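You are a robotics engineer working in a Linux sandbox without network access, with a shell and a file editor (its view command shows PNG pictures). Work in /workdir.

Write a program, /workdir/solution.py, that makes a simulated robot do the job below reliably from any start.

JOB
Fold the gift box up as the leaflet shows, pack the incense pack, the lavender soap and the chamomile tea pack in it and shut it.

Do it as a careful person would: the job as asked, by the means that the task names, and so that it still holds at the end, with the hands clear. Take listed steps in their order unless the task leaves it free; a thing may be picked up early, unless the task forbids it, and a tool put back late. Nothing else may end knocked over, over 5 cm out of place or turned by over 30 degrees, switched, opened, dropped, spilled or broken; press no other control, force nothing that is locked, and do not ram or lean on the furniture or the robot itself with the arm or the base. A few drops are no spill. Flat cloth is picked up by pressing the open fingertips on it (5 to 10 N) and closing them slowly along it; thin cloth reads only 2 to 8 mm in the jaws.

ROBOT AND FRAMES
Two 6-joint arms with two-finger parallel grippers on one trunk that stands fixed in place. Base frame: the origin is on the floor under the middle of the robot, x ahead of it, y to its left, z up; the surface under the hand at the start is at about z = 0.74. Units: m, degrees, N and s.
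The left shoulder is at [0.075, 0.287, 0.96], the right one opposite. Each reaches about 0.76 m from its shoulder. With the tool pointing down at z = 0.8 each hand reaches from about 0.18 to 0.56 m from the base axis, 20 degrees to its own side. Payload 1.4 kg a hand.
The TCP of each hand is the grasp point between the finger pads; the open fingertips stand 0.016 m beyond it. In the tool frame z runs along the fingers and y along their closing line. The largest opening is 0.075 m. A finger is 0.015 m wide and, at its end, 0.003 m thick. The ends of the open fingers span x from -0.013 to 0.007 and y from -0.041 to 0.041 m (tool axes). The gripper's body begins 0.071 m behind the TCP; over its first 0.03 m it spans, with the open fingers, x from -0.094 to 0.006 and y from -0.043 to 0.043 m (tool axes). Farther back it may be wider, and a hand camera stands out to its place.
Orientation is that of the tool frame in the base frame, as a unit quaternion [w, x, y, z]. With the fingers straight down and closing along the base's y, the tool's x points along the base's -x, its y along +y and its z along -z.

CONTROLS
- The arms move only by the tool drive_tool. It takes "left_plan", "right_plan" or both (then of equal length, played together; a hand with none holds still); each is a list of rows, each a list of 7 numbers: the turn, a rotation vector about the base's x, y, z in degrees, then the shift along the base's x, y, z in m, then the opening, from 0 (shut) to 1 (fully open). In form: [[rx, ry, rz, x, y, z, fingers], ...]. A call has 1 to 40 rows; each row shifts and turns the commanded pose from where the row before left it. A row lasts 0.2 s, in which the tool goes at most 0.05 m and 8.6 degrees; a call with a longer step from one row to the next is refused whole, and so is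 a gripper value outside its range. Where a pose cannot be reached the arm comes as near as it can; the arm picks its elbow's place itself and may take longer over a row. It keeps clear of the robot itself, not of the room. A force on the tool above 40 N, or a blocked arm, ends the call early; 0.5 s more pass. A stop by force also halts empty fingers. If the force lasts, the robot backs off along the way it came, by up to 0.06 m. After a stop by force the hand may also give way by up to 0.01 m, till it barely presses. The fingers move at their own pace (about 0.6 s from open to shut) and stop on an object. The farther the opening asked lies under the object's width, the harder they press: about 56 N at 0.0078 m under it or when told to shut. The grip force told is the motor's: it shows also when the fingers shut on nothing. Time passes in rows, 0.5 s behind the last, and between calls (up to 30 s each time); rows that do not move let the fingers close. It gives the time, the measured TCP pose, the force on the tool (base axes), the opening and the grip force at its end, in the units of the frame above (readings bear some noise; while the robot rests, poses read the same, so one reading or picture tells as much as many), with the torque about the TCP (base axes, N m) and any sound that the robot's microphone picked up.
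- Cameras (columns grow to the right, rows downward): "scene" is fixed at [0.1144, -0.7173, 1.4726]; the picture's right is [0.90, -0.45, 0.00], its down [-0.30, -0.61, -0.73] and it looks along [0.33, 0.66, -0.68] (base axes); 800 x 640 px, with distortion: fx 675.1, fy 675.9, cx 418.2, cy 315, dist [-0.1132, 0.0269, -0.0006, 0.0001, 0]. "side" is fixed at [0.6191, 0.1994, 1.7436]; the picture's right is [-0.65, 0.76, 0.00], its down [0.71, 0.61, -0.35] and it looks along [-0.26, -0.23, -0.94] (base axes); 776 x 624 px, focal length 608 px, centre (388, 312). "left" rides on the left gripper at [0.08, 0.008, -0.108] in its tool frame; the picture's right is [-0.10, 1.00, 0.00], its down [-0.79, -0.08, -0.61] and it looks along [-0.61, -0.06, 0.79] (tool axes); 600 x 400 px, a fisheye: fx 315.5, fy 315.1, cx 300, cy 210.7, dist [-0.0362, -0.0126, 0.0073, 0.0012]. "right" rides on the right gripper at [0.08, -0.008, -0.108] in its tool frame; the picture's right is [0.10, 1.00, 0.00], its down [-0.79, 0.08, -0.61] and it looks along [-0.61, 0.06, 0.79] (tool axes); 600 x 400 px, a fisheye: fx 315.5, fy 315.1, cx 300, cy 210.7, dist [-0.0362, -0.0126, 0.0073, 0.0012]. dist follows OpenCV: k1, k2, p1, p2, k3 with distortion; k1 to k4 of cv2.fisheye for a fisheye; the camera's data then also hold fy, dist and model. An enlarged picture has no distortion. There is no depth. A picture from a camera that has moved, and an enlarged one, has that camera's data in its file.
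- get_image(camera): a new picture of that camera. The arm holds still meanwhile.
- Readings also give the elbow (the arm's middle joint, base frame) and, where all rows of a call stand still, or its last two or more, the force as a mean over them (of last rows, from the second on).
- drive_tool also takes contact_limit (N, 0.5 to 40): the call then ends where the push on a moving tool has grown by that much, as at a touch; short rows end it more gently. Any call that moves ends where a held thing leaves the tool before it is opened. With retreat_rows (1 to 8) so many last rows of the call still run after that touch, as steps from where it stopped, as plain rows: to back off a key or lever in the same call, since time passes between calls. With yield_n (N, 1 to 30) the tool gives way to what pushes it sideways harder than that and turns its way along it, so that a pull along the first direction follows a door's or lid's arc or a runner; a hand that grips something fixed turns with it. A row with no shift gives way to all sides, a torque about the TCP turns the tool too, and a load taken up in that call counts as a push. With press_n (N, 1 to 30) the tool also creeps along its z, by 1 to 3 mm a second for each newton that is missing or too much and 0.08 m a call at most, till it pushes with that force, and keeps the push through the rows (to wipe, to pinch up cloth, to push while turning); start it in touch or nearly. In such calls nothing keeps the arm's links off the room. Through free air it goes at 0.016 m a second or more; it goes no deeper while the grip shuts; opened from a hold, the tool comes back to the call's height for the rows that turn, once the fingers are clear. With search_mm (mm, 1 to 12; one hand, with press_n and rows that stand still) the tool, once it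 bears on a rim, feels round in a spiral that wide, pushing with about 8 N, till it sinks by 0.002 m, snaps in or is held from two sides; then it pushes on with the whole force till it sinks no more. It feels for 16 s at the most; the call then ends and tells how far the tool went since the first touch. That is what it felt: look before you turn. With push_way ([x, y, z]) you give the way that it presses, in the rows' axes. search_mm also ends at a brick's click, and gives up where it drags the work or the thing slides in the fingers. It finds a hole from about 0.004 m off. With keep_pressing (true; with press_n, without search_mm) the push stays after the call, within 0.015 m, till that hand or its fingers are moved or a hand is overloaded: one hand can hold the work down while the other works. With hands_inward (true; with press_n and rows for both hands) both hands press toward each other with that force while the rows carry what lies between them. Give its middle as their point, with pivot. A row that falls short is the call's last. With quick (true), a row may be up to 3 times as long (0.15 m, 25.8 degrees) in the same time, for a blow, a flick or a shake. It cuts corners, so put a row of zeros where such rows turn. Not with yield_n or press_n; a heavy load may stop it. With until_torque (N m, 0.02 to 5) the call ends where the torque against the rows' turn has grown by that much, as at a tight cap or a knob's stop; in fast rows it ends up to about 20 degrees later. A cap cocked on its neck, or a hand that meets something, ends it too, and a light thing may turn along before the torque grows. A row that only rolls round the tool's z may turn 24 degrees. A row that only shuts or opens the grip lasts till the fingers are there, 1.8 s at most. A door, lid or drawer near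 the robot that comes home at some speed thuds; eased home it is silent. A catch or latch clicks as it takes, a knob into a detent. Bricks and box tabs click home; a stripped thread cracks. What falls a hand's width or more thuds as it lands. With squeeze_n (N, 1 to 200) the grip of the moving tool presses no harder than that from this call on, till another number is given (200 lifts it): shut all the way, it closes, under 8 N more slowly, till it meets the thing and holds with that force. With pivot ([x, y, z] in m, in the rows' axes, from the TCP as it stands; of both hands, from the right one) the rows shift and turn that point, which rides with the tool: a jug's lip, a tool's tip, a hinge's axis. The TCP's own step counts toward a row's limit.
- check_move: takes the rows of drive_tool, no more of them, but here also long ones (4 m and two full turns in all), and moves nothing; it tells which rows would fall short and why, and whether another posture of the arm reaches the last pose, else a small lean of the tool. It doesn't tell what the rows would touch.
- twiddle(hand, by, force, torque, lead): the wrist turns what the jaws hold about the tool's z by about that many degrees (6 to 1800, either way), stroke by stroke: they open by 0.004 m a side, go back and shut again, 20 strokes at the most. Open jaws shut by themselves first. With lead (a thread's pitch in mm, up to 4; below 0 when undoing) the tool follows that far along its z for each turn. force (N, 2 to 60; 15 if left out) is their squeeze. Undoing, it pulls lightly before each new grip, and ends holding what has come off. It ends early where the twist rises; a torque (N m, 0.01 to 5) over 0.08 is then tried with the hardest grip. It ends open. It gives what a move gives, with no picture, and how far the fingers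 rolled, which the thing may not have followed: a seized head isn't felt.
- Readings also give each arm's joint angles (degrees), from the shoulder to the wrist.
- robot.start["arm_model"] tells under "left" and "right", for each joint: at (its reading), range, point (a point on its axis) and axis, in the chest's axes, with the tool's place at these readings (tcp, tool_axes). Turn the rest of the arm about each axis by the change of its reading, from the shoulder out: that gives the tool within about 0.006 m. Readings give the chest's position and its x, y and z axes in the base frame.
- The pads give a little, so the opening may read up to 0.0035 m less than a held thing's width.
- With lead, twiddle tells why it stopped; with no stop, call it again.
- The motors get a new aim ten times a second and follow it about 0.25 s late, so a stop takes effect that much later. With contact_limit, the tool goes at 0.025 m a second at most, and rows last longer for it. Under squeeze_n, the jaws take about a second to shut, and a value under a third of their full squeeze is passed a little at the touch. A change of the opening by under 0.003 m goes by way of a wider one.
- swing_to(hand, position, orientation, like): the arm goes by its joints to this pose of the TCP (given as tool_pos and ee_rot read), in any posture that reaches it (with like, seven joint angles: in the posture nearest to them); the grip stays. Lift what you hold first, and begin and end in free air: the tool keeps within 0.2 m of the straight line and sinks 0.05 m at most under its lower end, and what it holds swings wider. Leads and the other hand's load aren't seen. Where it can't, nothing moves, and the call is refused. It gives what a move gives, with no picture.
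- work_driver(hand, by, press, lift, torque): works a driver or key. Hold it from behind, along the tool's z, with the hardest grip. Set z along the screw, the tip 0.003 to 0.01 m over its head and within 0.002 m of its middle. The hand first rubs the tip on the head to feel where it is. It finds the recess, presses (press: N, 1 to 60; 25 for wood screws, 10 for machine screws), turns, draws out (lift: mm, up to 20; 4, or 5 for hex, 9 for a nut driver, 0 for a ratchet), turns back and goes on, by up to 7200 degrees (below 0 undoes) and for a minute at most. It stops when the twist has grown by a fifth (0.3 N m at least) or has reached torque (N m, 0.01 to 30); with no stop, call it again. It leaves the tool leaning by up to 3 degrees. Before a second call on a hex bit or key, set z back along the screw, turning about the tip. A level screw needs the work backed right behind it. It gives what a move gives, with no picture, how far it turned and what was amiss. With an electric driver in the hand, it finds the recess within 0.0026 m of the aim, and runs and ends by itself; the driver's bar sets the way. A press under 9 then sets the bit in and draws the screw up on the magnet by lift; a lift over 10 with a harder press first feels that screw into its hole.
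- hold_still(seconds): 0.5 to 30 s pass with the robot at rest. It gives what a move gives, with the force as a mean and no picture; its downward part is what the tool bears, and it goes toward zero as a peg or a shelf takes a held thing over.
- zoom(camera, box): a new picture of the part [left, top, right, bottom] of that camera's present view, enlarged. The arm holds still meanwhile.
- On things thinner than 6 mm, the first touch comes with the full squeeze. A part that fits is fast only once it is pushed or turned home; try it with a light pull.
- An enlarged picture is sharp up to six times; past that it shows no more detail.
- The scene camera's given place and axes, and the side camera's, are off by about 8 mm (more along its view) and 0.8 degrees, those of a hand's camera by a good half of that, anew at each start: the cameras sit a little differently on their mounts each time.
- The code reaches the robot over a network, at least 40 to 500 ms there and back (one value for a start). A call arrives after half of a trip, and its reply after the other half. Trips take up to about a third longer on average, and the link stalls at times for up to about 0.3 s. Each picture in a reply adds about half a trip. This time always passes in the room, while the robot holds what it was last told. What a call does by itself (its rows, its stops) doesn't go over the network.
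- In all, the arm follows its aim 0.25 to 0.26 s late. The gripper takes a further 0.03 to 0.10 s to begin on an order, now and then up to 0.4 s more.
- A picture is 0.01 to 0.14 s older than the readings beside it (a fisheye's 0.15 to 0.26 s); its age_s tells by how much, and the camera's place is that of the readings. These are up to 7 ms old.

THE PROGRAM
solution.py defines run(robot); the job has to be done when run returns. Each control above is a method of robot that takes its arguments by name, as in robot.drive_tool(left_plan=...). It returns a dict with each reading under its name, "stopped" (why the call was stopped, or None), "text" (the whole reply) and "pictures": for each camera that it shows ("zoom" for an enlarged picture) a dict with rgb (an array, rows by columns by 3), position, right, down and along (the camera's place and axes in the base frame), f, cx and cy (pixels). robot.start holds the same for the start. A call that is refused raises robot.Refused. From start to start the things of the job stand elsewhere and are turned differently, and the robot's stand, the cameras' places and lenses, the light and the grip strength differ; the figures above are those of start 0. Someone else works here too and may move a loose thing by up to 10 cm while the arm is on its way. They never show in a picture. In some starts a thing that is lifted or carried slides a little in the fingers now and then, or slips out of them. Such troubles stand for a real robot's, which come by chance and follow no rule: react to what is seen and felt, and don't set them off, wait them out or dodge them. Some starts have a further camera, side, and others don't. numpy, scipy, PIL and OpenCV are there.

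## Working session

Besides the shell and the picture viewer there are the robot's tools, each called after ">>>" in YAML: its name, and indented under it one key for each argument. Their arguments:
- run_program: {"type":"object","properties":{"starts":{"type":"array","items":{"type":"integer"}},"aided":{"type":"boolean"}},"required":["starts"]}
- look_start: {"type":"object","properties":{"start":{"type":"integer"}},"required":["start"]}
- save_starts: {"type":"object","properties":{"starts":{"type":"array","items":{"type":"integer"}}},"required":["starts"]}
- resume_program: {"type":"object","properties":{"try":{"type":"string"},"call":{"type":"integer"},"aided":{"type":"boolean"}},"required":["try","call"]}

Start 0 reads:
time_s: 0.0
left_tool_pos: [0.2531, 0.1001, 1.0122]
left_ee_rot: [-0.002, 0.001, 1.0, -0.002]
left_force: [-0.1, 0.2, 0.0]
left_ft_torque: [0.01, -0.01, 0.03]
left_grip_width: 0.075
left_gripper_force: 0.1
left_joint angles: [40.0, 8.7, 0.0, 87.9, 83.4, 89.7, 39.9]
left_elbow: [0.1071, 0.2613, 1.2206]
right_tool_pos: [0.3076, -0.1295, 0.9517]
right_ee_rot: [-0.001, 0.0, 1.0, 0.001]
right_force: [-0.8, 0.0, -0.7]
right_ft_torque: [0.0, -0.03, -0.01]
right_grip_width: 0.0752
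right_gripper_force: 0.2
right_joint angles: [30.2, 14.6, 0.0, 94.5, 70.9, 89.9, 30.3]
right_elbow: [0.133, -0.2535, 1.2152]
chest position: [0.0, 0.0001, 0.9601]
chest axes: [[1.0, 0.0, 0.0], [0.0, 1.0, 0.0], [0.0, 0.0, 1.0]]
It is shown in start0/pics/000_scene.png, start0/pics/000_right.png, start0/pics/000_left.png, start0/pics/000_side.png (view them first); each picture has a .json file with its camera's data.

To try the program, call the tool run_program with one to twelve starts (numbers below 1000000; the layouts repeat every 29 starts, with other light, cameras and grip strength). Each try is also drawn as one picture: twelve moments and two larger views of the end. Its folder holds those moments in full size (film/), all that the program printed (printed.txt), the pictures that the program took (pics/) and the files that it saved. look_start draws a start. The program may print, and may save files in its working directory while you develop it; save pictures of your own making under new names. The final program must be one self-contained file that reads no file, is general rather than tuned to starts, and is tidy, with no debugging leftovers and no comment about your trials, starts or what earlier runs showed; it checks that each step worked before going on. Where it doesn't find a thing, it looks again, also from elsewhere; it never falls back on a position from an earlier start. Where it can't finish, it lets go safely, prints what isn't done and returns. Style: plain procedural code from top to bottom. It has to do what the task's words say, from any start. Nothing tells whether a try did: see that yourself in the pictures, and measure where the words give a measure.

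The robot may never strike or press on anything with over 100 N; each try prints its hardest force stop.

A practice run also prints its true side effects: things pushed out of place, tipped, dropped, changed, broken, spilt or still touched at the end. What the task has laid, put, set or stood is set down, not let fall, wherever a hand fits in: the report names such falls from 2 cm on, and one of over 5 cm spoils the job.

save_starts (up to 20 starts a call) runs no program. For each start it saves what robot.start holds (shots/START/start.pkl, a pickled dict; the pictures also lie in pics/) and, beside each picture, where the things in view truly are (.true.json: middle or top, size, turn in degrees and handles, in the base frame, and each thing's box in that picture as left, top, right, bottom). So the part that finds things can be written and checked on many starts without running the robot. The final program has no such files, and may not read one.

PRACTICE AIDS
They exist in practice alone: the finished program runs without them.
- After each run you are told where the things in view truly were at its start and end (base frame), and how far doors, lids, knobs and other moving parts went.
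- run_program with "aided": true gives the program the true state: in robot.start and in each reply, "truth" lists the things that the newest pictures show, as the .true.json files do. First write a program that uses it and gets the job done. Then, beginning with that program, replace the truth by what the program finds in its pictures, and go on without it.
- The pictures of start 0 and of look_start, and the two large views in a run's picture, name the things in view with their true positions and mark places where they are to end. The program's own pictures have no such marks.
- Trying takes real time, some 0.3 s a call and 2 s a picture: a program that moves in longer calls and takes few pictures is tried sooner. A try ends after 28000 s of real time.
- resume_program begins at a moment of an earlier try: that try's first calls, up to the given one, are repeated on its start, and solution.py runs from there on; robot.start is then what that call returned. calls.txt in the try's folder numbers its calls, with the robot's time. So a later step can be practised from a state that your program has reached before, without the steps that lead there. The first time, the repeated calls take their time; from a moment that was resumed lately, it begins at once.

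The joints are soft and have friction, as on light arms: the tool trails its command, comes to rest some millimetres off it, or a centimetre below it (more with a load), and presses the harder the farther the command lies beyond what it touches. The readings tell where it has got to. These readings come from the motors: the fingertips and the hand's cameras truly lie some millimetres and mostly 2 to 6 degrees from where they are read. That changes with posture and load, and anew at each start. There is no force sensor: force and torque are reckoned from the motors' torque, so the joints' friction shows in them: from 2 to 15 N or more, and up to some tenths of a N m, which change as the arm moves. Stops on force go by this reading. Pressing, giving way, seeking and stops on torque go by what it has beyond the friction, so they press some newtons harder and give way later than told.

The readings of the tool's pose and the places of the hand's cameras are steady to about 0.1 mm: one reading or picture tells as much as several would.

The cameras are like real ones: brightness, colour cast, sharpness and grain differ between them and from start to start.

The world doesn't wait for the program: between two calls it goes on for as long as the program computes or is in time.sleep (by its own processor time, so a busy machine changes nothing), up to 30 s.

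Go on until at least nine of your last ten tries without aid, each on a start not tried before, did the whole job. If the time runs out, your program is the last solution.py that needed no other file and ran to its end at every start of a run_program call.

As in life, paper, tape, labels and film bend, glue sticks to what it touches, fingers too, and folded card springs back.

```bash
cd /workdir; ls -laR . | head -50; for f in start0/pics/*.json; do echo $f; cat $f; echo; done; nproc; free -g; python3 -V
```

```text
.:
total 16
drwxr-xr-x  4 agent agent 4096 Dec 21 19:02 .
drwxr-xr-x 22 root  root  4096 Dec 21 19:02 ..
drwxr-xr-x  2 agent agent 4096 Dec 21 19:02 pics
drwxr-xr-x  3 agent agent 4096 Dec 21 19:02 start0

./pics:
total 8
drwxr-xr-x 2 agent agent 4096 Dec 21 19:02 .
drwxr-xr-x 4 agent agent 4096 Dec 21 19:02 ..

./start0:
total 12
drwxr-xr-x 3 agent agent 4096 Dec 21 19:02 .
drwxr-xr-x 4 agent agent 4096 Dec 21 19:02 ..
drwxr-xr-x 2 agent agent 4096 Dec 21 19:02 pics

./start0/pics:
total 1980
drwxr-xr-x 2 agent agent   4096 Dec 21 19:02 .
drwxr-xr-x 3 agent agent   4096 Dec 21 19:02 ..
-rw-r--r-- 1 agent agent    276 Jan  1  1970 000_left.json
-rw-r--r-- 1 agent agent 305359 Jan  1  1970 000_left.png
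-rw-r--r-- 1 agent agent    274 Jan  1  1970 000_right.json
-rw-r--r-- 1 agent agent 312792 Jan  1  1970 000_right.png
-rw-r--r-- 1 agent agent    276 Jan  1  1970 000_scene.json
-rw-r--r-- 1 agent agent 661722 Jan  1  1970 000_scene.png
-rw-r--r-- 1 agent agent    198 Jan  1  1970 000_side.json
-rw-r--r-- 1 agent agent 712907 Jan  1  1970 000_side.png
start0/pics/000_left.json
{"position": [0.1732, 0.1085, 1.1208], "right": [0.0987, 0.9952, -0.0056], "down": [0.7896, -0.0749, 0.609], "along": [0.6056, -0.0645, -0.7931], "f": 315.5, "cx": 300.0, "cy": 210.7, "fy": 315.1, "dist": [-0.0362, -0.0126, 0.0073, 0.0012], "model": "fisheye", "age_s": 0.177}
start0/pics/000_right.json
{"position": [0.2269, -0.1371, 1.0602], "right": [-0.0976, 0.9952, 0.0006], "down": [0.7883, 0.0769, 0.6104], "along": [0.6075, 0.06, -0.7921], "f": 315.5, "cx": 300.0, "cy": 210.7, "fy": 315.1, "dist": [-0.0362, -0.0126, 0.0073, 0.0012], "model": "fisheye", "age_s": 0.155}
start0/pics/000_scene.json
{"position": [0.1144, -0.7173, 1.4726], "right": [0.8955, -0.445, 0.0], "down": [-0.3034, -0.6106, -0.7315], "along": [0.3255, 0.6551, -0.6818], "f": 675.1, "cx": 418.2, "cy": 315.0, "fy": 675.9, "dist": [-0.1132, 0.0269, -0.0006, 0.0001, 0], "model": "radial", "age_s": 0.12}
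start0/pics/000_side.json
{"position": [0.6191, 0.1994, 1.7436], "right": [-0.6524, 0.7579, 0.0], "down": [0.7104, 0.6115, -0.3485], "along": [-0.2641, -0.2273, -0.9373], "f": 607.6, "cx": 388.0, "cy": 312.0, "age_s": 0.087}
2
               total        used        free      shared  buff/cache   available
Mem:               3           0           3           0           0           3
Swap:              0           0           0
Python 3.13.15
```

View /workdir/start0/pics/000_scene.png

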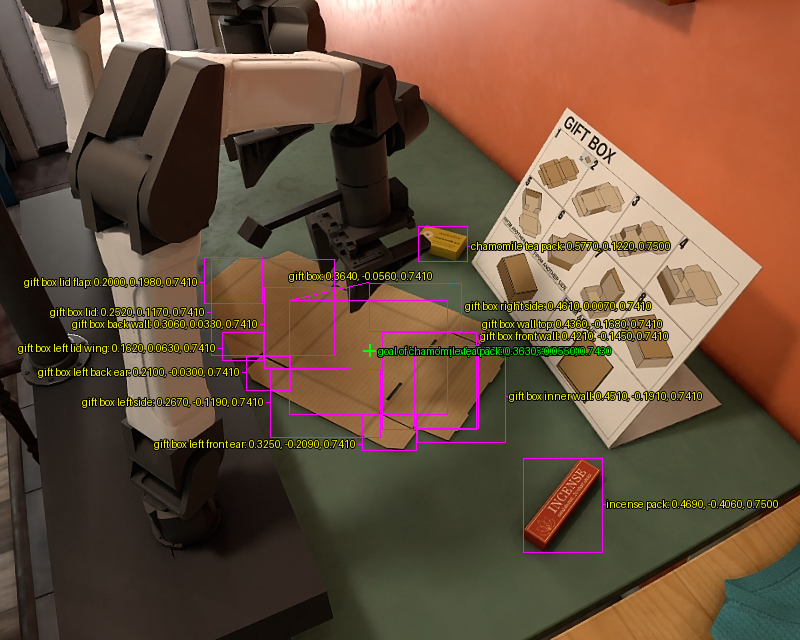

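View /workdir/start0/pics/000_side.png

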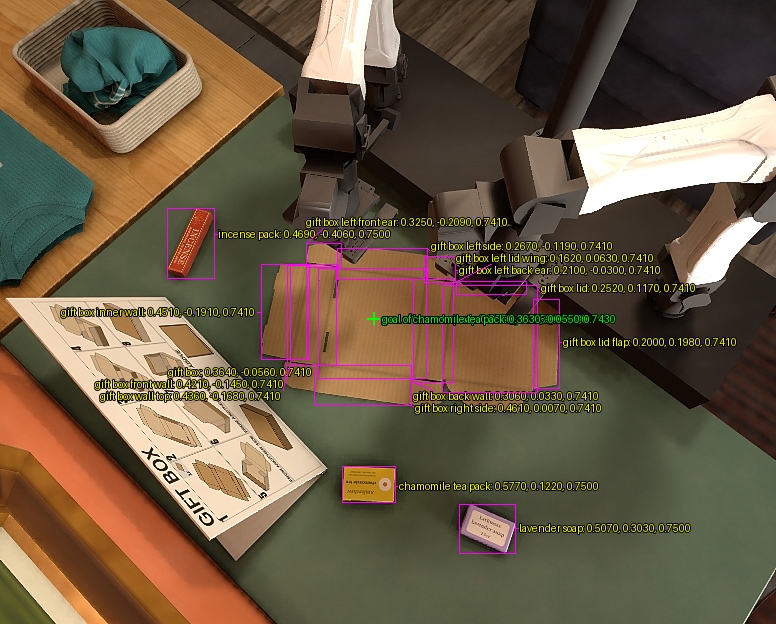

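View /workdir/start0/pics/000_left.png

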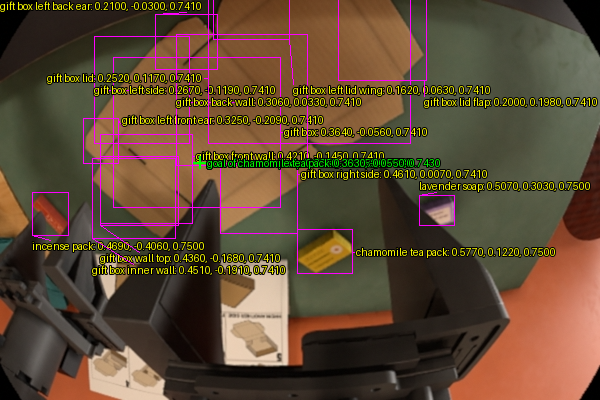

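View /workdir/start0/pics/000_right.png

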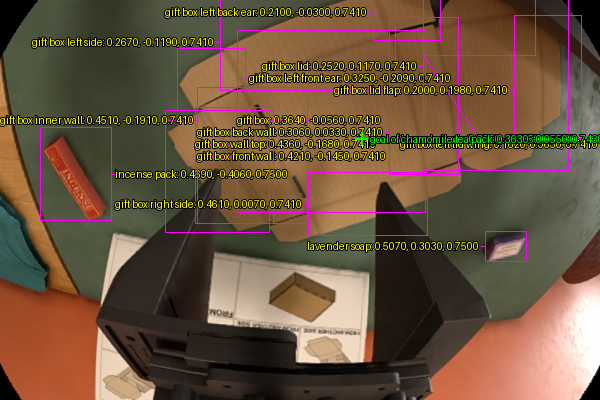

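>>> save_starts:
  starts: [0,1,2,3,4,5,6,7,8,9,10,11,12,13,14,15,16,17,18,19]

```text
shots/0: start.pkl, pics/000_scene.true.json, pics/000_right.true.json, pics/000_left.true.json, pics/000_side.true.json
shots/1: start.pkl, pics/000_scene.true.json, pics/000_right.true.json, pics/000_left.true.json, pics/000_side.true.json
shots/2: start.pkl, pics/000_scene.true.json, pics/000_right.true.json, pics/000_left.true.json, pics/000_side.true.json
shots/3: start.pkl, pics/000_scene.true.json, pics/000_right.true.json, pics/000_left.true.json, pics/000_side.true.json
shots/4: start.pkl, pics/000_scene.true.json, pics/000_right.true.json, pics/000_left.true.json, pics/000_side.true.json
shots/5: start.pkl, pics/000_scene.true.json, pics/000_right.true.json, pics/000_left.true.json, pics/000_side.true.json
shots/6: start.pkl, pics/000_scene.true.json, pics/000_right.true.json, pics/000_left.true.json, pics/000_side.true.json
shots/7: start.pkl, pics/000_scene.true.json, pics/000_right.true.json, pics/000_left.true.json, pics/000_side.true.json
shots/8: start.pkl, pics/000_scene.true.json, pics/000_right.true.json, pics/000_left.true.json, pics/000_side.true.json
shots/9: start.pkl, pics/000_scene.true.json, pics/000_right.true.json, pics/000_left.true.json, pics/000_side.true.json
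shots/10: start.pkl, pics/000_scene.true.json, pics/000_right.true.json, pics/000_left.true.json, pics/000_side.true.json
shots/11: start.pkl, pics/000_scene.true.json, pics/000_right.true.json, pics/000_left.true.json, pics/000_side.true.json
shots/12: start.pkl, pics/000_scene.true.json, pics/000_right.true.json, pics/000_left.true.json, pics/000_side.true.json
shots/13: start.pkl, pics/000_scene.true.json, pics/000_right.true.json, pics/000_left.true.json, pics/000_side.true.json
shots/14: start.pkl, pics/000_scene.true.json, pics/000_right.true.json, pics/000_left.true.json, pics/000_side.true.json
shots/15: start.pkl, pics/000_scene.true.json, pics/000_right.true.json, pics/000_left.true.json, pics/000_side.true.json
shots/16: start.pkl, pics/000_scene.true.json, pics/000_right.true.json, pics/000_left.true.json, pics/000_side.true.json
shots/17: start.pkl, pics/000_scene.true.json, pics/000_right.true.json, pics/000_left.true.json, pics/000_side.true.json
shots/18: start.pkl, pics/000_scene.true.json, pics/000_right.true.json, pics/000_left.true.json, pics/000_side.true.json
shots/19: start.pkl, pics/000_scene.true.json, pics/000_right.true.json, pics/000_left.true.json, pics/000_side.true.json
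```

```bash
cd /workdir; cat > solution.py <<'E'
import numpy as np
def run(robot):
    s=robot.start
    for k,v in s.items():
        if k not in('pictures',): print(k, repr(v)[:3000])
    print(dir(robot))
    robot.zoom(camera='scene', box=[460,90,780,450])
    robot.zoom(camera='scene', box=[510,130,650,240])
    robot.zoom(camera='scene', box=[600,200,740,330])
    robot.zoom(camera='scene', box=[480,180,620,310])
    robot.zoom(camera='scene', box=[540,260,700,410])
    r=robot.zoom(camera='side', box=[250,220,570,420])
    print({k:v for k,v in r.items() if k!='pictures'})
    print({k:v for k,v in r['pictures']['zoom'].items() if k!='rgb'})
E
```

```text
(no output)
```

>>> run_program:
  starts: [0]
  aided: true

```text
start 0: the program ran to its end; ended at 2 s after 6 calls; force stops 0; side effects: none; picture: runs/002_start0/film.png
truly, at the start (base frame, m): gift box middle [0.364, -0.056, 0.741], turned 33.0 degrees; incense pack middle [0.469, -0.406, 0.75], turned 24.0 degrees; gift box inside top [0.363, -0.055, 0.743], turned 33.0 degrees; lavender soap middle [0.507, 0.303, 0.75], turned 108.0 degrees; chamomile tea pack middle [0.577, 0.122, 0.75], turned -52.0 degrees; gift box left side middle [0.267, -0.119, 0.741], turned to 0.0 degrees (shut 90.0, open 0.0); gift box left front ear middle [0.325, -0.209, 0.741], turned to -0.0 degrees (shut 90.0, open 0.0); gift box front wall middle [0.421, -0.145, 0.741], turned to -0.0 degrees (shut 90.0, open 0.0); gift box left back ear middle [0.21, -0.03, 0.741], turned to 0.0 degrees (shut 90.0, open 0.0); gift box wall top middle [0.436, -0.168, 0.741], turned to -0.0 degrees (shut 90.0, open 0.0); gift box back wall middle [0.306, 0.033, 0.741], turned to -0.0 degrees (shut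 90.0, open 0.0); gift box inner wall middle [0.451, -0.191, 0.741], turned to 0.0 degrees (shut 90.0, open 0.0); gift box lid middle [0.252, 0.117, 0.741], turned to 0.0 degrees (shut 90.0, open 0.0); gift box left lid wing middle [0.162, 0.063, 0.741], turned to 0.0 degrees (shut 90.0, open 0.0); gift box lid flap middle [0.2, 0.198, 0.741], turned to 0.0 degrees (shut 90.0, open 0.0); gift box right side middle [0.461, 0.007, 0.741], turned to 0.0 degrees (shut 90.0, open 0.0)
truly, at the end (base frame, m): gift box middle [0.364, -0.056, 0.741], turned 33.0 degrees; incense pack middle [0.469, -0.406, 0.75], turned 24.0 degrees; gift box inside top [0.363, -0.055, 0.743], turned 33.0 degrees; lavender soap middle [0.507, 0.303, 0.75], turned 108.0 degrees; chamomile tea pack middle [0.577, 0.122, 0.75], turned -52.0 degrees; gift box left side middle [0.267, -0.119, 0.741], turned to 0.0 degrees (shut 90.0, open 0.0); gift box left front ear middle [0.325, -0.209, 0.741], turned to -0.0 degrees (shut 90.0, open 0.0); gift box front wall middle [0.421, -0.145, 0.741], turned to -0.0 degrees (shut 90.0, open 0.0); gift box left back ear middle [0.21, -0.03, 0.741], turned to 0.0 degrees (shut 90.0, open 0.0); gift box wall top middle [0.436, -0.168, 0.741], turned to -0.0 degrees (shut 90.0, open 0.0); gift box back wall middle [0.306, 0.033, 0.741], turned to -0.0 degrees (shut 90.0, open 0.0); gift box inner wall middle [0.451, -0.191, 0.741], turned to 0.0 degrees (shut 90.0, open 0.0); gift box lid middle [0.252, 0.117, 0.741], turned to 0.0 degrees (shut 90.0, open 0.0); gift box left lid wing middle [0.162, 0.063, 0.741], turned to 0.0 degrees (shut 90.0, open 0.0); gift box lid flap middle [0.2, 0.198, 0.741], turned to 0.0 degrees (shut 90.0, open 0.0); gift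 box right side middle [0.461, 0.007, 0.741], turned to 0.0 degrees (shut 90.0, open 0.0)
truly, parts that move: gift box left side turns from 90 (shut) to 0 (open) degrees: 0 at the start, 0 to 0 on the way, 0 at the end; gift box left front ear turns from 90 (shut) to 0 (open) degrees: -0 at the start, -0 to -0 on the way, -0 at the end; gift box front wall turns from 90 (shut) to 0 (open) degrees: -0 at the start, -0 to -0 on the way, -0 at the end; gift box left back ear turns from 90 (shut) to 0 (open) degrees: 0 at the start, 0 to 0 on the way, 0 at the end; gift box wall top turns from 90 (shut) to 0 (open) degrees: -0 at the start, -0 to -0 on the way, -0 at the end; gift box back wall turns from 90 (shut) to 0 (open) degrees: -0 at the start, -0 to -0 on the way, -0 at the end; gift box inner wall turns from 90 (shut) to 0 (open) degrees: 0 at the start, 0 to 0 on the way, 0 at the end; gift box lid turns from 90 (shut) to 0 (open) degrees: 0 at the start, 0 to 0 on the way, 0 at the end
, 0.05, 0.021], 'yaw': -52.0, 'tilt': 0, 'foot_top_z': [0.74, 0.761]}, {'name': 'gift box left side', 'centre': [0.267, -0.119, 0.741], 'moves': 'turns', 'axis': [-0.54, 0.84, 0.0], 'pivot': [0.287, -0.106, 0.741], 'now': 0.0, 'shut_open': [90.0, 0.0]}, {'name': 'gift box left front ear', 'centre': [0.325, -0.209, 0.741], 'handles': [[0.346, -0.223, 0.741]], 'moves': 'turns', 'axis': [-0.84, -0.54, 0.0], 'pivot': [0.309, -0.185, 0.741], 'now': -0.0, 'shut_open': [90.0, 0.0]}, {'name': 'gift box front wall', 'centre': [0.421, -0.145, 0.741], 'moves': 'turns', 'axis': [-0.84, -0.54, 0.0], 'pivot': [0.408, -0.125, 0.741], 'now': -0.0, 'shut_open': [90.0, 0.0]}, {'name': 'gift box left back ear', 'centre': [0.21, -0.03, 0.741], 'handles': [[0.207, -0.008, 0.741]], 'moves': 'turns',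 'axis': [0.84, 0.54, 0.0], 'pivot': [0.224, -0.053, 0.741], 'now': 0.0, 'shut_open': [90.0, 0.0]}, {'name': 'gift box wall top', 'centre': [0.436, -0.168, 0.741], 'moves': 'turns', 'axis': [-0.84, -0.54, 0.0], 'pivot': [0.434, -0.165, 0.741], 'now': -0.0, 'shut_open': [90.0, 0.0]}, {'name': 'gift box back wall', 'centre': [0.306, 0.033, 0.741], 'moves': 'turns', 'axis': [0.84, 0.54, 0.0], 'pivot': [0.32, 0.013, 0.741], 'now': -0.0, 'shut_open': [90.0, 0.0]}, {'name': 'gift box inner wall', 'centre': [0.451, -0.191, 0.741], 'handles': [[0.459, -0.204, 0.741]], 'moves': 'turns', 'axis': [-0.84, -0.54, 0.0], 'pivot': [0.438, -0.171, 0.741], 'now': 0.0, 'shut_open': [90.0, 0.0]}, {'name': 'gift box lid', 'centre': [0.252, 0.117, 0.741], 'moves': 'turns', 'axis': [0.84, 0.54, 0.0], 'pivot': [0.294, 0.053, 0.741], 'now': 0.0, 'shut_open': [90.0, 0.0]}, {'name': 'gift box left lid wing', 'centre': [0.162, 0.063, 0.741], 'handles': [[0.144, 0.065, 0.741]], 'moves': 'turns', 'axis': [-0.54, 0.84, 0.0], 'pivot': [0.179, 0.07, 0.741], 'now': 0.0, 'shut_open': [90.0, 0.0]}, {'name': 'gift box lid flap', 'centre': [0.2, 0.198, 0.741], 'handles': [[0.193, 0.208, 0.741]], 'moves': 'turns', 'axis': [0.84, 0.54, 0.0], 'pivot': [0.211, 0.181, 0.741], 'now': 0.0, 'shut_open': [90.0, 0.0]}, {'name': 'gift box right side', 'centre': [0.461, 0.007, 0.741], 'moves': 'turns', 'axis': [0.54, -0.84, 0.0], 'pivot': [0.441, -0.006, 0.741], 'now': 0.0, 'shut_open': [90.0, 0.0]}]}
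{'position': array([0.6191, 0.1994, 1.7436]), 'right': array([-0.6524,  0.7579,  0.    ]), 'down': array([ 0.7104,  0.6115, -0.3485]), 'along': array([-0.2641, -0.2273, -0.9373]), 'f': 1473.3, 'cx': 334.6, 'cy': 292.6, 'age_s': 0.084}
```

```bash
cd /workdir; ls -R runs | head -60; cat runs/002_start0/calls.txt; head -c 9000 runs/002_start0/printed.txt; cat shots/0/pics/000_scene.true.json
```

```text
runs:
002_start0

runs/002_start0:
calls.txt
film
film.png
pics
printed.txt
solution.py

runs/002_start0/film:
00_0s.png
01_0s.png
02_0s.png
03_0s.png
04_0s.png
05_0s.png
06_2s.png
07_2s.png
08_2s.png
09_2s.png
10_2s.png
11_2s.png

runs/002_start0/pics:
000_left.json
000_left.png
000_right.json
000_right.png
000_scene.json
000_scene.png
000_side.json
000_side.png
001_zoom.json
001_zoom.png
002_zoom.json
002_zoom.png
003_zoom.json
003_zoom.png
004_zoom.json
004_zoom.png
005_zoom.json
005_zoom.png
006_zoom.json
006_zoom.png
1 0.2 s zoom
2 0.5 s zoom
3 0.9 s zoom
4 1.2 s zoom
5 1.5 s zoom
6 1.9 s zoom
stopped None
text 'time_s: 0.0\nleft_tool_pos: [0.2531, 0.1001, 1.0122]\nleft_ee_rot: [-0.002, 0.001, 1.0, -0.002]\nleft_force: [-0.1, 0.2, 0.0]\nleft_ft_torque: [0.01, -0.01, 0.03]\nleft_grip_width: 0.075\nleft_gripper_force: 0.1\nleft_joint angles: [40.0, 8.7, 0.0, 87.9, 83.4, 89.7, 39.9]\nleft_elbow: [0.1071, 0.2613, 1.2206]\nright_tool_pos: [0.3076, -0.1295, 0.9517]\nright_ee_rot: [-0.001, 0.0, 1.0, 0.001]\nright_force: [-0.8, 0.0, -0.7]\nright_ft_torque: [0.0, -0.03, -0.01]\nright_grip_width: 0.0752\nright_gripper_force: 0.2\nright_joint angles: [30.2, 14.6, 0.0, 94.5, 70.9, 89.9, 30.3]\nright_elbow: [0.133, -0.2535, 1.2152]\nchest position: [0.0, 0.0001, 0.9601]\nchest axes: [[1.0, 0.0, 0.0], [0.0, 1.0, 0.0], [0.0, 0.0, 1.0]]'
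time_s 0.0
left_tool_pos [0.2531, 0.1001, 1.0122]
left_ee_rot [-0.002, 0.001, 1.0, -0.002]
left_force [-0.1, 0.2, 0.0]
left_ft_torque [0.01, -0.01, 0.03]
left_grip_width 0.075
left_gripper_force 0.1
left_joint angles [40.0, 8.7, 0.0, 87.9, 83.4, 89.7, 39.9]
left_elbow [0.1071, 0.2613, 1.2206]
right_tool_pos [0.3076, -0.1295, 0.9517]
right_ee_rot [-0.001, 0.0, 1.0, 0.001]
right_force [-0.8, 0.0, -0.7]
right_ft_torque [0.0, -0.03, -0.01]
right_grip_width 0.0752
right_gripper_force 0.2
right_joint angles [30.2, 14.6, 0.0, 94.5, 70.9, 89.9, 30.3]
right_elbow [0.133, -0.2535, 1.2152]
chest position [0.0, 0.0001, 0.9601]
chest axes [[1.0, 0.0, 0.0], [0.0, 1.0, 0.0], [0.0, 0.0, 1.0]]
truth [{'name': 'gift box', 'centre': [0.364, -0.056, 0.741], 'size': [0.183, 0.163, 0.003], 'yaw': 33.0, 'tilt': 0, 'foot_top_z': [0.74, 0.743]}, {'name': 'incense pack', 'centre': [0.469, -0.406, 0.75], 'size': [0.13, 0.03, 0.02], 'yaw': 24.0, 'tilt': 0, 'foot_top_z': [0.74, 0.76]}, {'name': 'gift box inside', 'top': [0.363, -0.055, 0.743], 'size': [0.156, 0.126], 'yaw': 33.0}, {'name': 'lavender soap', 'centre': [0.507, 0.303, 0.75], 'size': [0.075, 0.046, 0.02], 'yaw': 108.0, 'tilt': 0, 'foot_top_z': [0.74, 0.76]}, {'name': 'chamomile tea pack', 'centre': [0.577, 0.122, 0.75], 'size': [0.08, 0.05, 0.021], 'yaw': -52.0, 'tilt': 0, 'foot_top_z': [0.74, 0.761]}, {'name': 'gift box left side', 'centre': [0.267, -0.119, 0.741], 'moves': 'turns', 'axis': [-0.54, 0.84, 0.0], 'pivot': [0.287, -0.106, 0.741], 'now': 0.0, 'shut_open': [90.0, 0.0]}, {'name': 'gift box left front ear', 'centre': [0.325, -0.209, 0.741], 'handles': [[0.346, -0.223, 0.741]], 'moves': 'turns', 'axis': [-0.84, -0.54, 0.0], 'pivot': [0.309, -0.185, 0.741], 'now': -0.0, 'shut_open': [90.0, 0.0]}, {'name': 'gift box front wall', 'centre':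 [0.421, -0.145, 0.741], 'moves': 'turns', 'axis': [-0.84, -0.54, 0.0], 'pivot': [0.408, -0.125, 0.741], 'now': -0.0, 'shut_open': [90.0, 0.0]}, {'name': 'gift box left back ear', 'centre': [0.21, -0.03, 0.741], 'handles': [[0.207, -0.008, 0.741]], 'moves': 'turns', 'axis': [0.84, 0.54, 0.0], 'pivot': [0.224, -0.053, 0.741], 'now': 0.0, 'shut_open': [90.0, 0.0]}, {'name': 'gift box wall top', 'centre': [0.436, -0.168, 0.741], 'moves': 'turns', 'axis': [-0.84, -0.54, 0.0], 'pivot': [0.434, -0.165, 0.741], 'now': -0.0, 'shut_open': [90.0, 0.0]}, {'name': 'gift box back wall', 'centre': [0.306, 0.033, 0.741], 'moves': 'turns', 'axis': [0.84, 0.54, 0.0], 'pivot': [0.32, 0.013, 0.741], 'now': -0.0, 'shut_open': [90.0, 0.0]}, {'name': 'gift box inner wall', 'centre': [0.451, -0.191, 0.741], 'handles': [[0.459, -0.204, 0.741]], 'moves': 'turns', 'axis': [-0.84, -0.54, 0.0], 'pivot': [0.438, -0.171, 0.741], 'now': 0.0, 'shut_open': [90.0, 0.0]}, {'name': 'gift box lid', 'centre': [0.252, 0.117, 0.741], 'moves': 'turns', 'axis': [0.84, 0.54, 0.0], 'pivot': [0.294, 0.053, 0.741], 'now': 0.0, 'shut_open': [90.0, 0.0]}, {'name': 'gift box left lid wing', 'centre': [0.162, 0.063, 0.741], 'handles': [[0.144, 0.065, 0.741]], 'moves': 'turns', 'axis': [-0.54, 0.84, 0.0], 'pivot': [0.179, 0.07, 0.741], 'now': 0.0, 'shut_open': [90.0, 0.0]}, {'name': 'gift box lid flap', 'centre': [0.2, 0.198, 0.741], 'handles': [[0.193, 0.208, 0.741]], 'moves': 'turns', 'axis': [0.84, 0.54, 0.0], 'pivot': [0.211, 0.181, 0.741], 'now': 0.0, 'shut_open': [90.0, 0.0]}, {'name': 'gift box right side', 'centre': [0.461, 0.007, 0.741], 'moves': 'turns', 'axis': [0.54, -0.84, 0.0], 'pivot': [0.441, -0.006, 0.741], 'now': 0.0, 'shut_open': [90.0, 0.0]}]
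arm_model {'left': {'at': [39.99, 8.7, 0.0, 87.91, 83.4, 89.7, 39.88], 'range': [[-148.0, 173.0], [-88.0, 118.0], [0.0, 0.0], [2.0, 175.0], [-88.0, 88.0], [2.0, 178.0], [-118.0, 118.0]], 'point': [[0.06, 0.3, -0.0409], [0.0753, 0.2871, 0.0], [0.0753, 0.2871, 0.0], [0.1059, 0.2615, 0.261], [0.2977, 0.1007, 0.2924], [0.3279, 0.0753, 0.2184], [0.2975, 0.1005, 0.1831]], 'axis': [[0.0, 0.0, -1.0], [0.6426, 0.7662, 0.0], [0.0, 0.0, 0.0], [0.6426, 0.7662, 0.0], [0.6426, 0.7662, 0.0], [0.7662, -0.6426, -0.0001], [0.0035, 0.004, 1.0]], 'slides': [False, False, False, False, False, False, False], 'tcp': [0.2531, 0.1001, 0.0522], 'tool_axes': [[-1.0, 0.0018, 0.0035], [0.0018, 1.0, -0.004], [-0.0035, -0.004, -1.0]]}, 'right': {'at': [30.24, 14.61, 0.0, 94.49, 70.93, 89.89, 30.27], 'range': [[-148.0, 173.0], [-88.0, 118.0], [0.0, 0.0], [2.0, 175.0], [-88.0, 88.0], [2.0, 178.0], [-118.0, 118.0]], 'point': [[0.06, -0.3, -0.0409], [0.0773, -0.2899, 0.0], [0.0773, -0.2899, 0.0], [0.1348, -0.2564, 0.2555], [0.3518, -0.1299, 0.232], [0.3858, -0.11, 0.1579], [0.3517, -0.1299, 0.1227]], 'axis': [[0.0, 0.0, 1.0], [-0.5037, 0.8639, 0.0], [0.0, 0.0, 0.0], [-0.5037, 0.8639, 0.0], [-0.5037, 0.8639, 0.0], [-0.8639, -0.5037, 0.0007], [-0.0016, 0.0013, -1.0]], 'slides': [False, False, False, False, False, False, False], 'tcp': [0.3075, -0.1297, -0.0083], 'tool_axes': [[-1.0, 0.0005, 0.0016], [0.0005, 1.0, 0.0013], [-0.0016, 0.0013, -1.0]]}}
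['Refused', '__class__', '__delattr__', '__dict__', '__dir__', '__doc__', '__eq__', '__firstlineno__', '__format__', '__ge__', '__getattr__', '__getattribute__', '__getstate__', '__gt__', '__hash__', '__init__', '__init_subclass__', '__le__', '__lt__', '__module__', '__ne__', '__new__', '__reduce__', '__reduce_ex__', '__repr__', '__setattr__', '__sizeof__', '__static_attributes__', '__str__', '__subclasshook__', '__weakref__', '_answer', '_n', 'start']
{'stopped': None, 'text': '2.42 times; it has an f, cx and cy of its own', '2.42 times; it has an f, cx and cy of its own': '', 'truth': [{'name': 'gift box', 'centre': [0.364, -0.056, 0.741], 'size': [0.183, 0.163, 0.003], 'yaw': 33.0, 'tilt': 0, 'foot_top_z': [0.74, 0.743]}, {'name': 'incense pack', 'centre': [0.469, -0.406, 0.75], 'size': [0.13, 0.03, 0.02], 'yaw': 24.0, 'tilt': 0, 'foot_top_z': [0.74, 0.76]}, {'name': 'gift box inside', 'top': [0.363, -0.055, 0.743], 'size': [0.156, 0.126], 'yaw': 33.0}, {'name': 'lavender soap', 'centre': [0.507, 0.303, 0.75], 'size': [0.075, 0.046, 0.02], 'yaw': 108.0, 'tilt': 0, 'foot_top_z': [0.74, 0.76]}, {'name': 'chamomile tea pack', 'centre': [0.577, 0.122, 0.75], 'size': [0.08, 0.05, 0.021], 'yaw': -52.0, 'tilt': 0, 'foot_top_z': [0.74, 0.761]}, {'name': 'gift box left side', 'centre': [0.267, -0.119, 0.741], 'moves': 'turns', 'axis': [-0.54, 0.84, 0.0], 'pivot': [0.287, -0.106, 0.741], 'now': 0.0, 'shut_open': [90.0, 0.0]}, {'name': 'gift box left front ear', 'centre': [0.325, -0.209, 0.741], 'handles': [[0.346, -0.223, 0.741]], 'moves': 'turns', 'axis': [-0.84, -0.54, 0.0], 'pivot': [0.309, -0.185, 0.741], 'now': -0.0, 'shut_open': [90.0, 0.0]}, {'name': 'gift box front wall', 'centre': [0.421, -0.145, 0.741], 'moves': 'turns', 'axis': [-0.84, -0.54, 0.0], 'pivot': [0.408, -0.125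, 0.741], 'now': -0.0, 'shut_open': [90.0, 0.0]}, {'name': 'gift box left back ear', 'centre': [0.21, -0.03, 0.741], 'handles': [[0.207, -0.008, 0.741]], 'moves': 'turns', 'axis': [0.84, 0.54, 0.0], 'pivot': [0.224, -0.053, 0.741], 'now': 0.0, 'shut_open': [90.0, 0.0]}, {'name': 'gift box wall top', 'centre': [0.436, -0.168, 0.741], 'moves': 'turns', 'axis': [-0.84, -0.54, 0.0], 'pivot': [0.434, -0.165, 0.741], 'now': -0.0, 'shut_open': [90.0, 0.0]}, {'name': 'gift box back wall', 'centre': [0.306, 0.033, 0.741], 'moves': 'turns', 'axis': [0.84, 0.54, 0.0], 'pivot': [0.32, 0.013, 0.741], 'now': -0.0, 'shut_open': [90.0, 0.0]}, {'name': 'gift box inner wall', 'centre': [0.451, -0.191, 0.741], 'handles': [[0.459, -0.204, 0.741]], 'moves': 'turns', 'axis': [-0.84, -0.54, 0.0], 'pivot': [0.438, -0.171, 0.741], 'now': 0.0, 'shut_open': [90.0, 0.0]}, {'name': 'gift box lid', 'centre': [0.252, 0.117, 0.741], 'moves': 'turns', 'axis': [0.84, 0.54, 0.0], 'pivot': [0.294, 0.053, 0.741], 'now': 0.0, 'shut_open': [90.0, 0.0]}, {'name': 'gift box left lid wing', 'centre': [0.162, 0.063, 0.741], 'handles': [[0.144, 0.065, 0.741]], 'moves': 'turns', 'axis': [-0.54, 0.84, 0.0], 'pivot': [0.179, 0.07, 0.741], 'now': 0.0, 'shut_open': [90.0, 0.0]}, {'name': 'gift box lid flap', 'centre': [0.2, 0.198, 0.741], 'handles': [[0.193, 0.208, 0.741]], 'moves': 'turns', 'axis': [0.84, 0.54, 0.0], 'pivot': [0.211, 0.181, 0.741], 'now': 0.0, 'shut_open': [90.0, 0.0]}, {"time_s": 0.0, "things": [{"name": "gift box", "centre": [0.364, -0.056, 0.741], "size": [0.183, 0.163, 0.003], "yaw": 33.0, "tilt": 0, "foot_top_z": [0.74, 0.743], "box": [289, 300, 447, 414]}, {"name": "incense pack", "centre": [0.469, -0.406, 0.75], "size": [0.13, 0.03, 0.02], "yaw": 24.0, "tilt": 0, "foot_top_z": [0.74, 0.76], "box":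 [523, 458, 602, 552]}, {"name": "gift box inside", "top": [0.363, -0.055, 0.743], "size": [0.156, 0.126], "yaw": 33.0}, {"name": "lavender soap", "centre": [0.507, 0.303, 0.75], "size": [0.075, 0.046, 0.02], "yaw": 108.0, "tilt": 0, "foot_top_z": [0.74, 0.76]}, {"name": "chamomile tea pack", "centre": [0.577, 0.122, 0.75], "size": [0.08, 0.05, 0.021], "yaw": -52.0, "tilt": 0, "foot_top_z": [0.74, 0.761], "box": [418, 226, 467, 261]}, {"name": "gift box left side", "centre": [0.267, -0.119, 0.741], "moves": "turns", "axis": [-0.54, 0.84, 0.0], "pivot": [0.287, -0.106, 0.741], "now": 0.0, "shut_open": [90.0, 0.0], "box": [270, 369, 380, 437]}, {"name": "gift box left front ear", "centre": [0.325, -0.209, 0.741], "handles": [[0.346, -0.223, 0.741]], "moves": "turns", "axis": [-0.84, -0.54, 0.0], "pivot": [0.309, -0.185, 0.741], "now": -0.0, "shut_open": [90.0, 0.0], "box": [362, 414, 416, 450]}, {"name": "gift box front wall", "centre": [0.421, -0.145, 0.741], "moves": "turns", "axis": [-0.84, -0.54, 0.0], "pivot": [0.408, -0.125, 0.741], "now": -0.0, "shut_open": [90.0, 0.0], "box": [382, 332, 476, 429]}, {"name": "gift box left back ear", "centre": [0.21, -0.03, 0.741], "handles": [[0.207, -0.008, 0.741]], "moves": "turns", "axis": [0.84, 0.54, 0.0], "pivot": [0.224, -0.053, 0.741], "now": 0.0, "shut_open": [90.0, 0.0], "box": [246, 356, 290, 390]}, {"name": "gift box wall top", "centre": [0.436, -0.168, 0.741], "moves": "turns", "axis": [-0.84, -0.54, 0.0], "pivot": [0.434, -0.165, 0.741], "now": -0.0, "shut_open": [90.0, 0.0], "box": [414, 345, 478, 428]}, {"name": "gift box back wall", "centre": [0.306, 0.033, 0.741], "moves": "turns", "axis": [0.84, 0.54, 0.0], "pivot": [0.32, 0.013, 0.741], "now": -0.0, "shut_open": [90.0, 0.0], "box": [264, 287, 349, 368]}, {"name":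 "gift box inner wall", "centre": [0.451, -0.191, 0.741], "handles": [[0.459, -0.204, 0.741]], "moves": "turns", "axis": [-0.84, -0.54, 0.0], "pivot": [0.438, -0.171, 0.741], "now": 0.0, "shut_open": [90.0, 0.0], "box": [417, 347, 505, 442]}, {"name": "gift box lid", "centre": [0.252, 0.117, 0.741], "moves": "turns", "axis": [0.84, 0.54, 0.0], "pivot": [0.294, 0.053, 0.741], "now": 0.0, "shut_open": [90.0, 0.0], "box": [211, 259, 334, 355]}, {"name": "gift box left lid wing", "centre": [0.162, 0.063, 0.741], "handles": [[0.144, 0.065, 0.741]], "moves": "turns", "axis": [-0.54, 0.84, 0.0], "pivot": [0.179, 0.07, 0.741], "now": 0.0, "shut_open": [90.0, 0.0], "box": [222, 332, 263, 360]}, {"name": "gift box lid flap", "centre": [0.2, 0.198, 0.741], "handles": [[0.193, 0.208, 0.741]], "moves": "turns", "axis": [0.84, 0.54, 0.0], "pivot": [0.211, 0.181, 0.741], "now": 0.0, "shut_open": [90.0, 0.0], "box": [204, 257, 262, 303]}, {"name": "gift box right side", "centre": [0.461, 0.007, 0.741], "moves": "turns", "axis": [0.54, -0.84, 0.0], "pivot": [0.441, -0.006, 0.741], "now": 0.0, "shut_open": [90.0, 0.0], "box": [369, 283, 461, 331]}]}
```

View /workdir/runs/002_start0/pics/001_zoom.png

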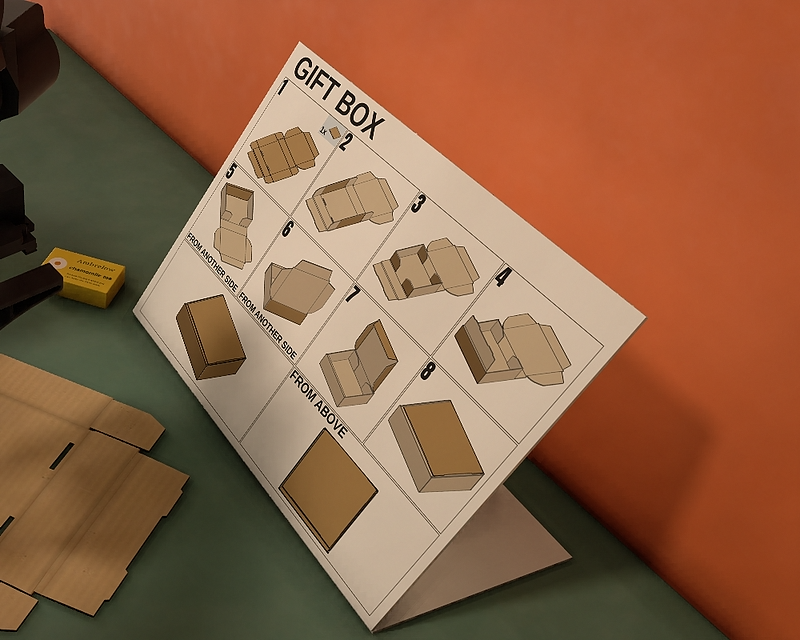

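View /workdir/runs/002_start0/pics/002_zoom.png

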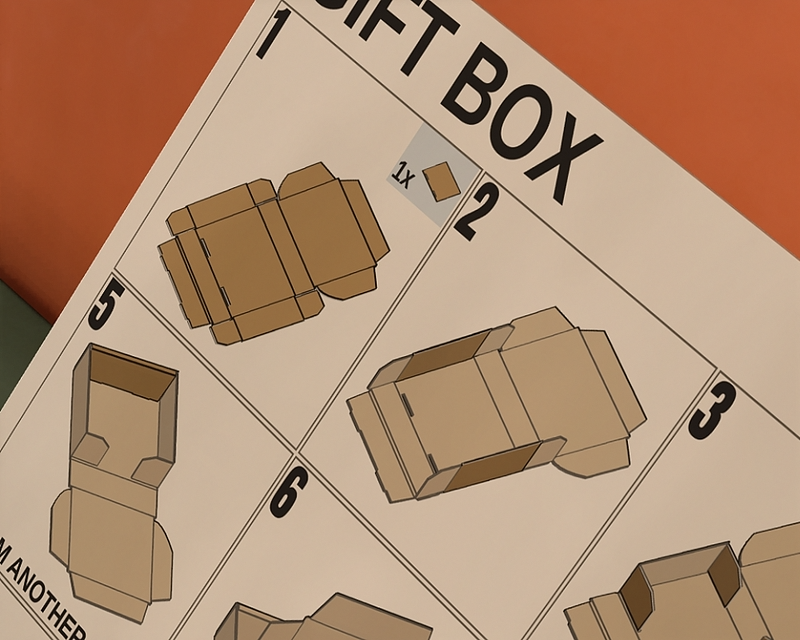

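View /workdir/runs/002_start0/pics/003_zoom.png

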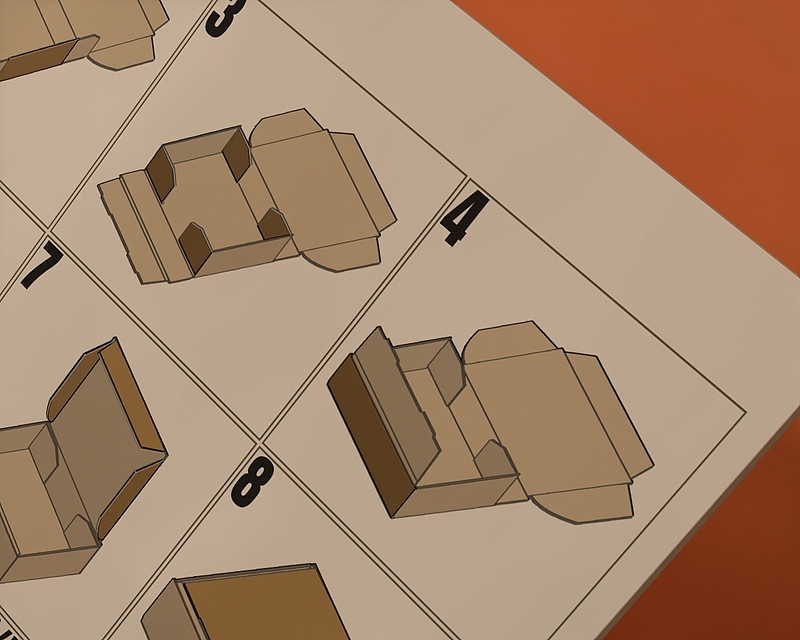

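View /workdir/runs/002_start0/pics/004_zoom.png

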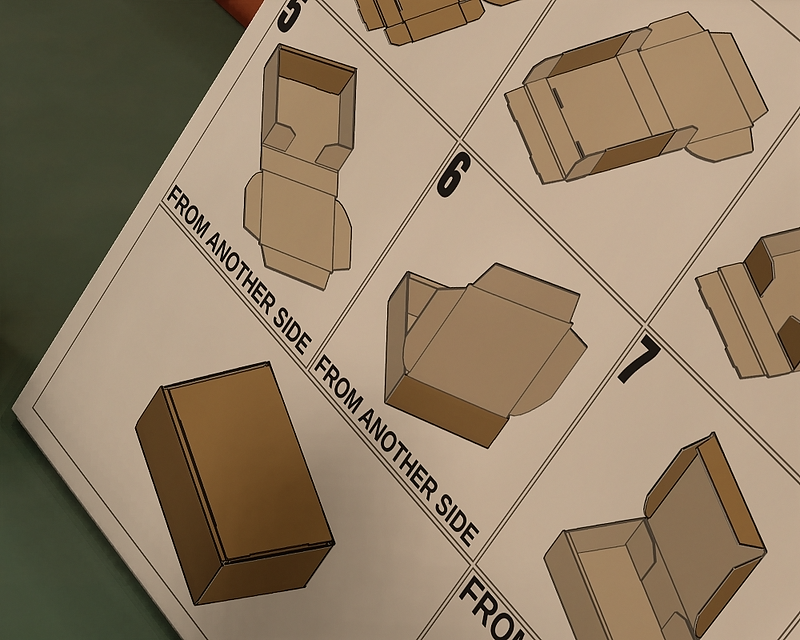

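View /workdir/runs/002_start0/pics/005_zoom.png

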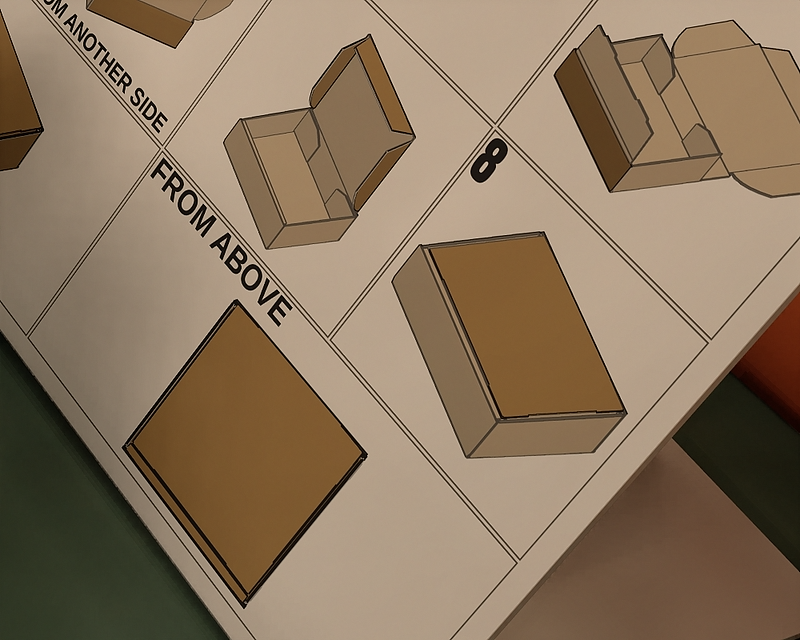

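View /workdir/runs/002_start0/pics/006_zoom.png

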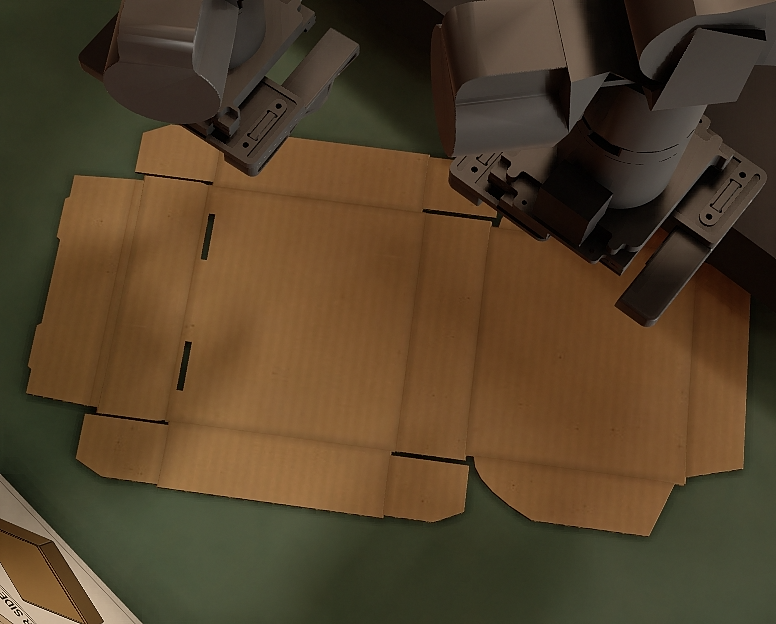

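>>> save_starts:
  starts: [29,30,31,32,33,34,35,36,37,38,39,40,41,42,43,44,45,46,47,48]

```text
shots/29: start.pkl, pics/000_scene.true.json, pics/000_right.true.json, pics/000_left.true.json, pics/000_side.true.json
shots/30: start.pkl, pics/000_scene.true.json, pics/000_right.true.json, pics/000_left.true.json, pics/000_side.true.json
shots/31: start.pkl, pics/000_scene.true.json, pics/000_right.true.json, pics/000_left.true.json, pics/000_side.true.json
shots/32: start.pkl, pics/000_scene.true.json, pics/000_right.true.json, pics/000_left.true.json, pics/000_side.true.json
shots/33: start.pkl, pics/000_scene.true.json, pics/000_right.true.json, pics/000_left.true.json, pics/000_side.true.json
shots/34: start.pkl, pics/000_scene.true.json, pics/000_right.true.json, pics/000_left.true.json, pics/000_side.true.json
shots/35: start.pkl, pics/000_scene.true.json, pics/000_right.true.json, pics/000_left.true.json, pics/000_side.true.json
shots/36: start.pkl, pics/000_scene.true.json, pics/000_right.true.json, pics/000_left.true.json, pics/000_side.true.json
shots/37: start.pkl, pics/000_scene.true.json, pics/000_right.true.json, pics/000_left.true.json, pics/000_side.true.json
shots/38: start.pkl, pics/000_scene.true.json, pics/000_right.true.json, pics/000_left.true.json, pics/000_side.true.json
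shots/39: start.pkl, pics/000_scene.true.json, pics/000_right.true.json, pics/000_left.true.json, pics/000_side.true.json
shots/40: start.pkl, pics/000_scene.true.json, pics/000_right.true.json, pics/000_left.true.json, pics/000_side.true.json
shots/41: start.pkl, pics/000_scene.true.json, pics/000_right.true.json, pics/000_left.true.json, pics/000_side.true.json
shots/42: start.pkl, pics/000_scene.true.json, pics/000_right.true.json, pics/000_left.true.json, pics/000_side.true.json
shots/43: start.pkl, pics/000_scene.true.json, pics/000_right.true.json, pics/000_left.true.json, pics/000_side.true.json
shots/44: start.pkl, pics/000_scene.true.json, pics/000_right.true.json, pics/000_left.true.json, pics/000_side.true.json
shots/45: start.pkl, pics/000_scene.true.json, pics/000_right.true.json, pics/000_left.true.json, pics/000_side.true.json
shots/46: start.pkl, pics/000_scene.true.json, pics/000_right.true.json, pics/000_left.true.json, pics/000_side.true.json
shots/47: start.pkl, pics/000_scene.true.json, pics/000_right.true.json, pics/000_left.true.json, pics/000_side.true.json
shots/48: start.pkl, pics/000_scene.true.json, pics/000_right.true.json, pics/000_left.true.json, pics/000_side.true.json
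```

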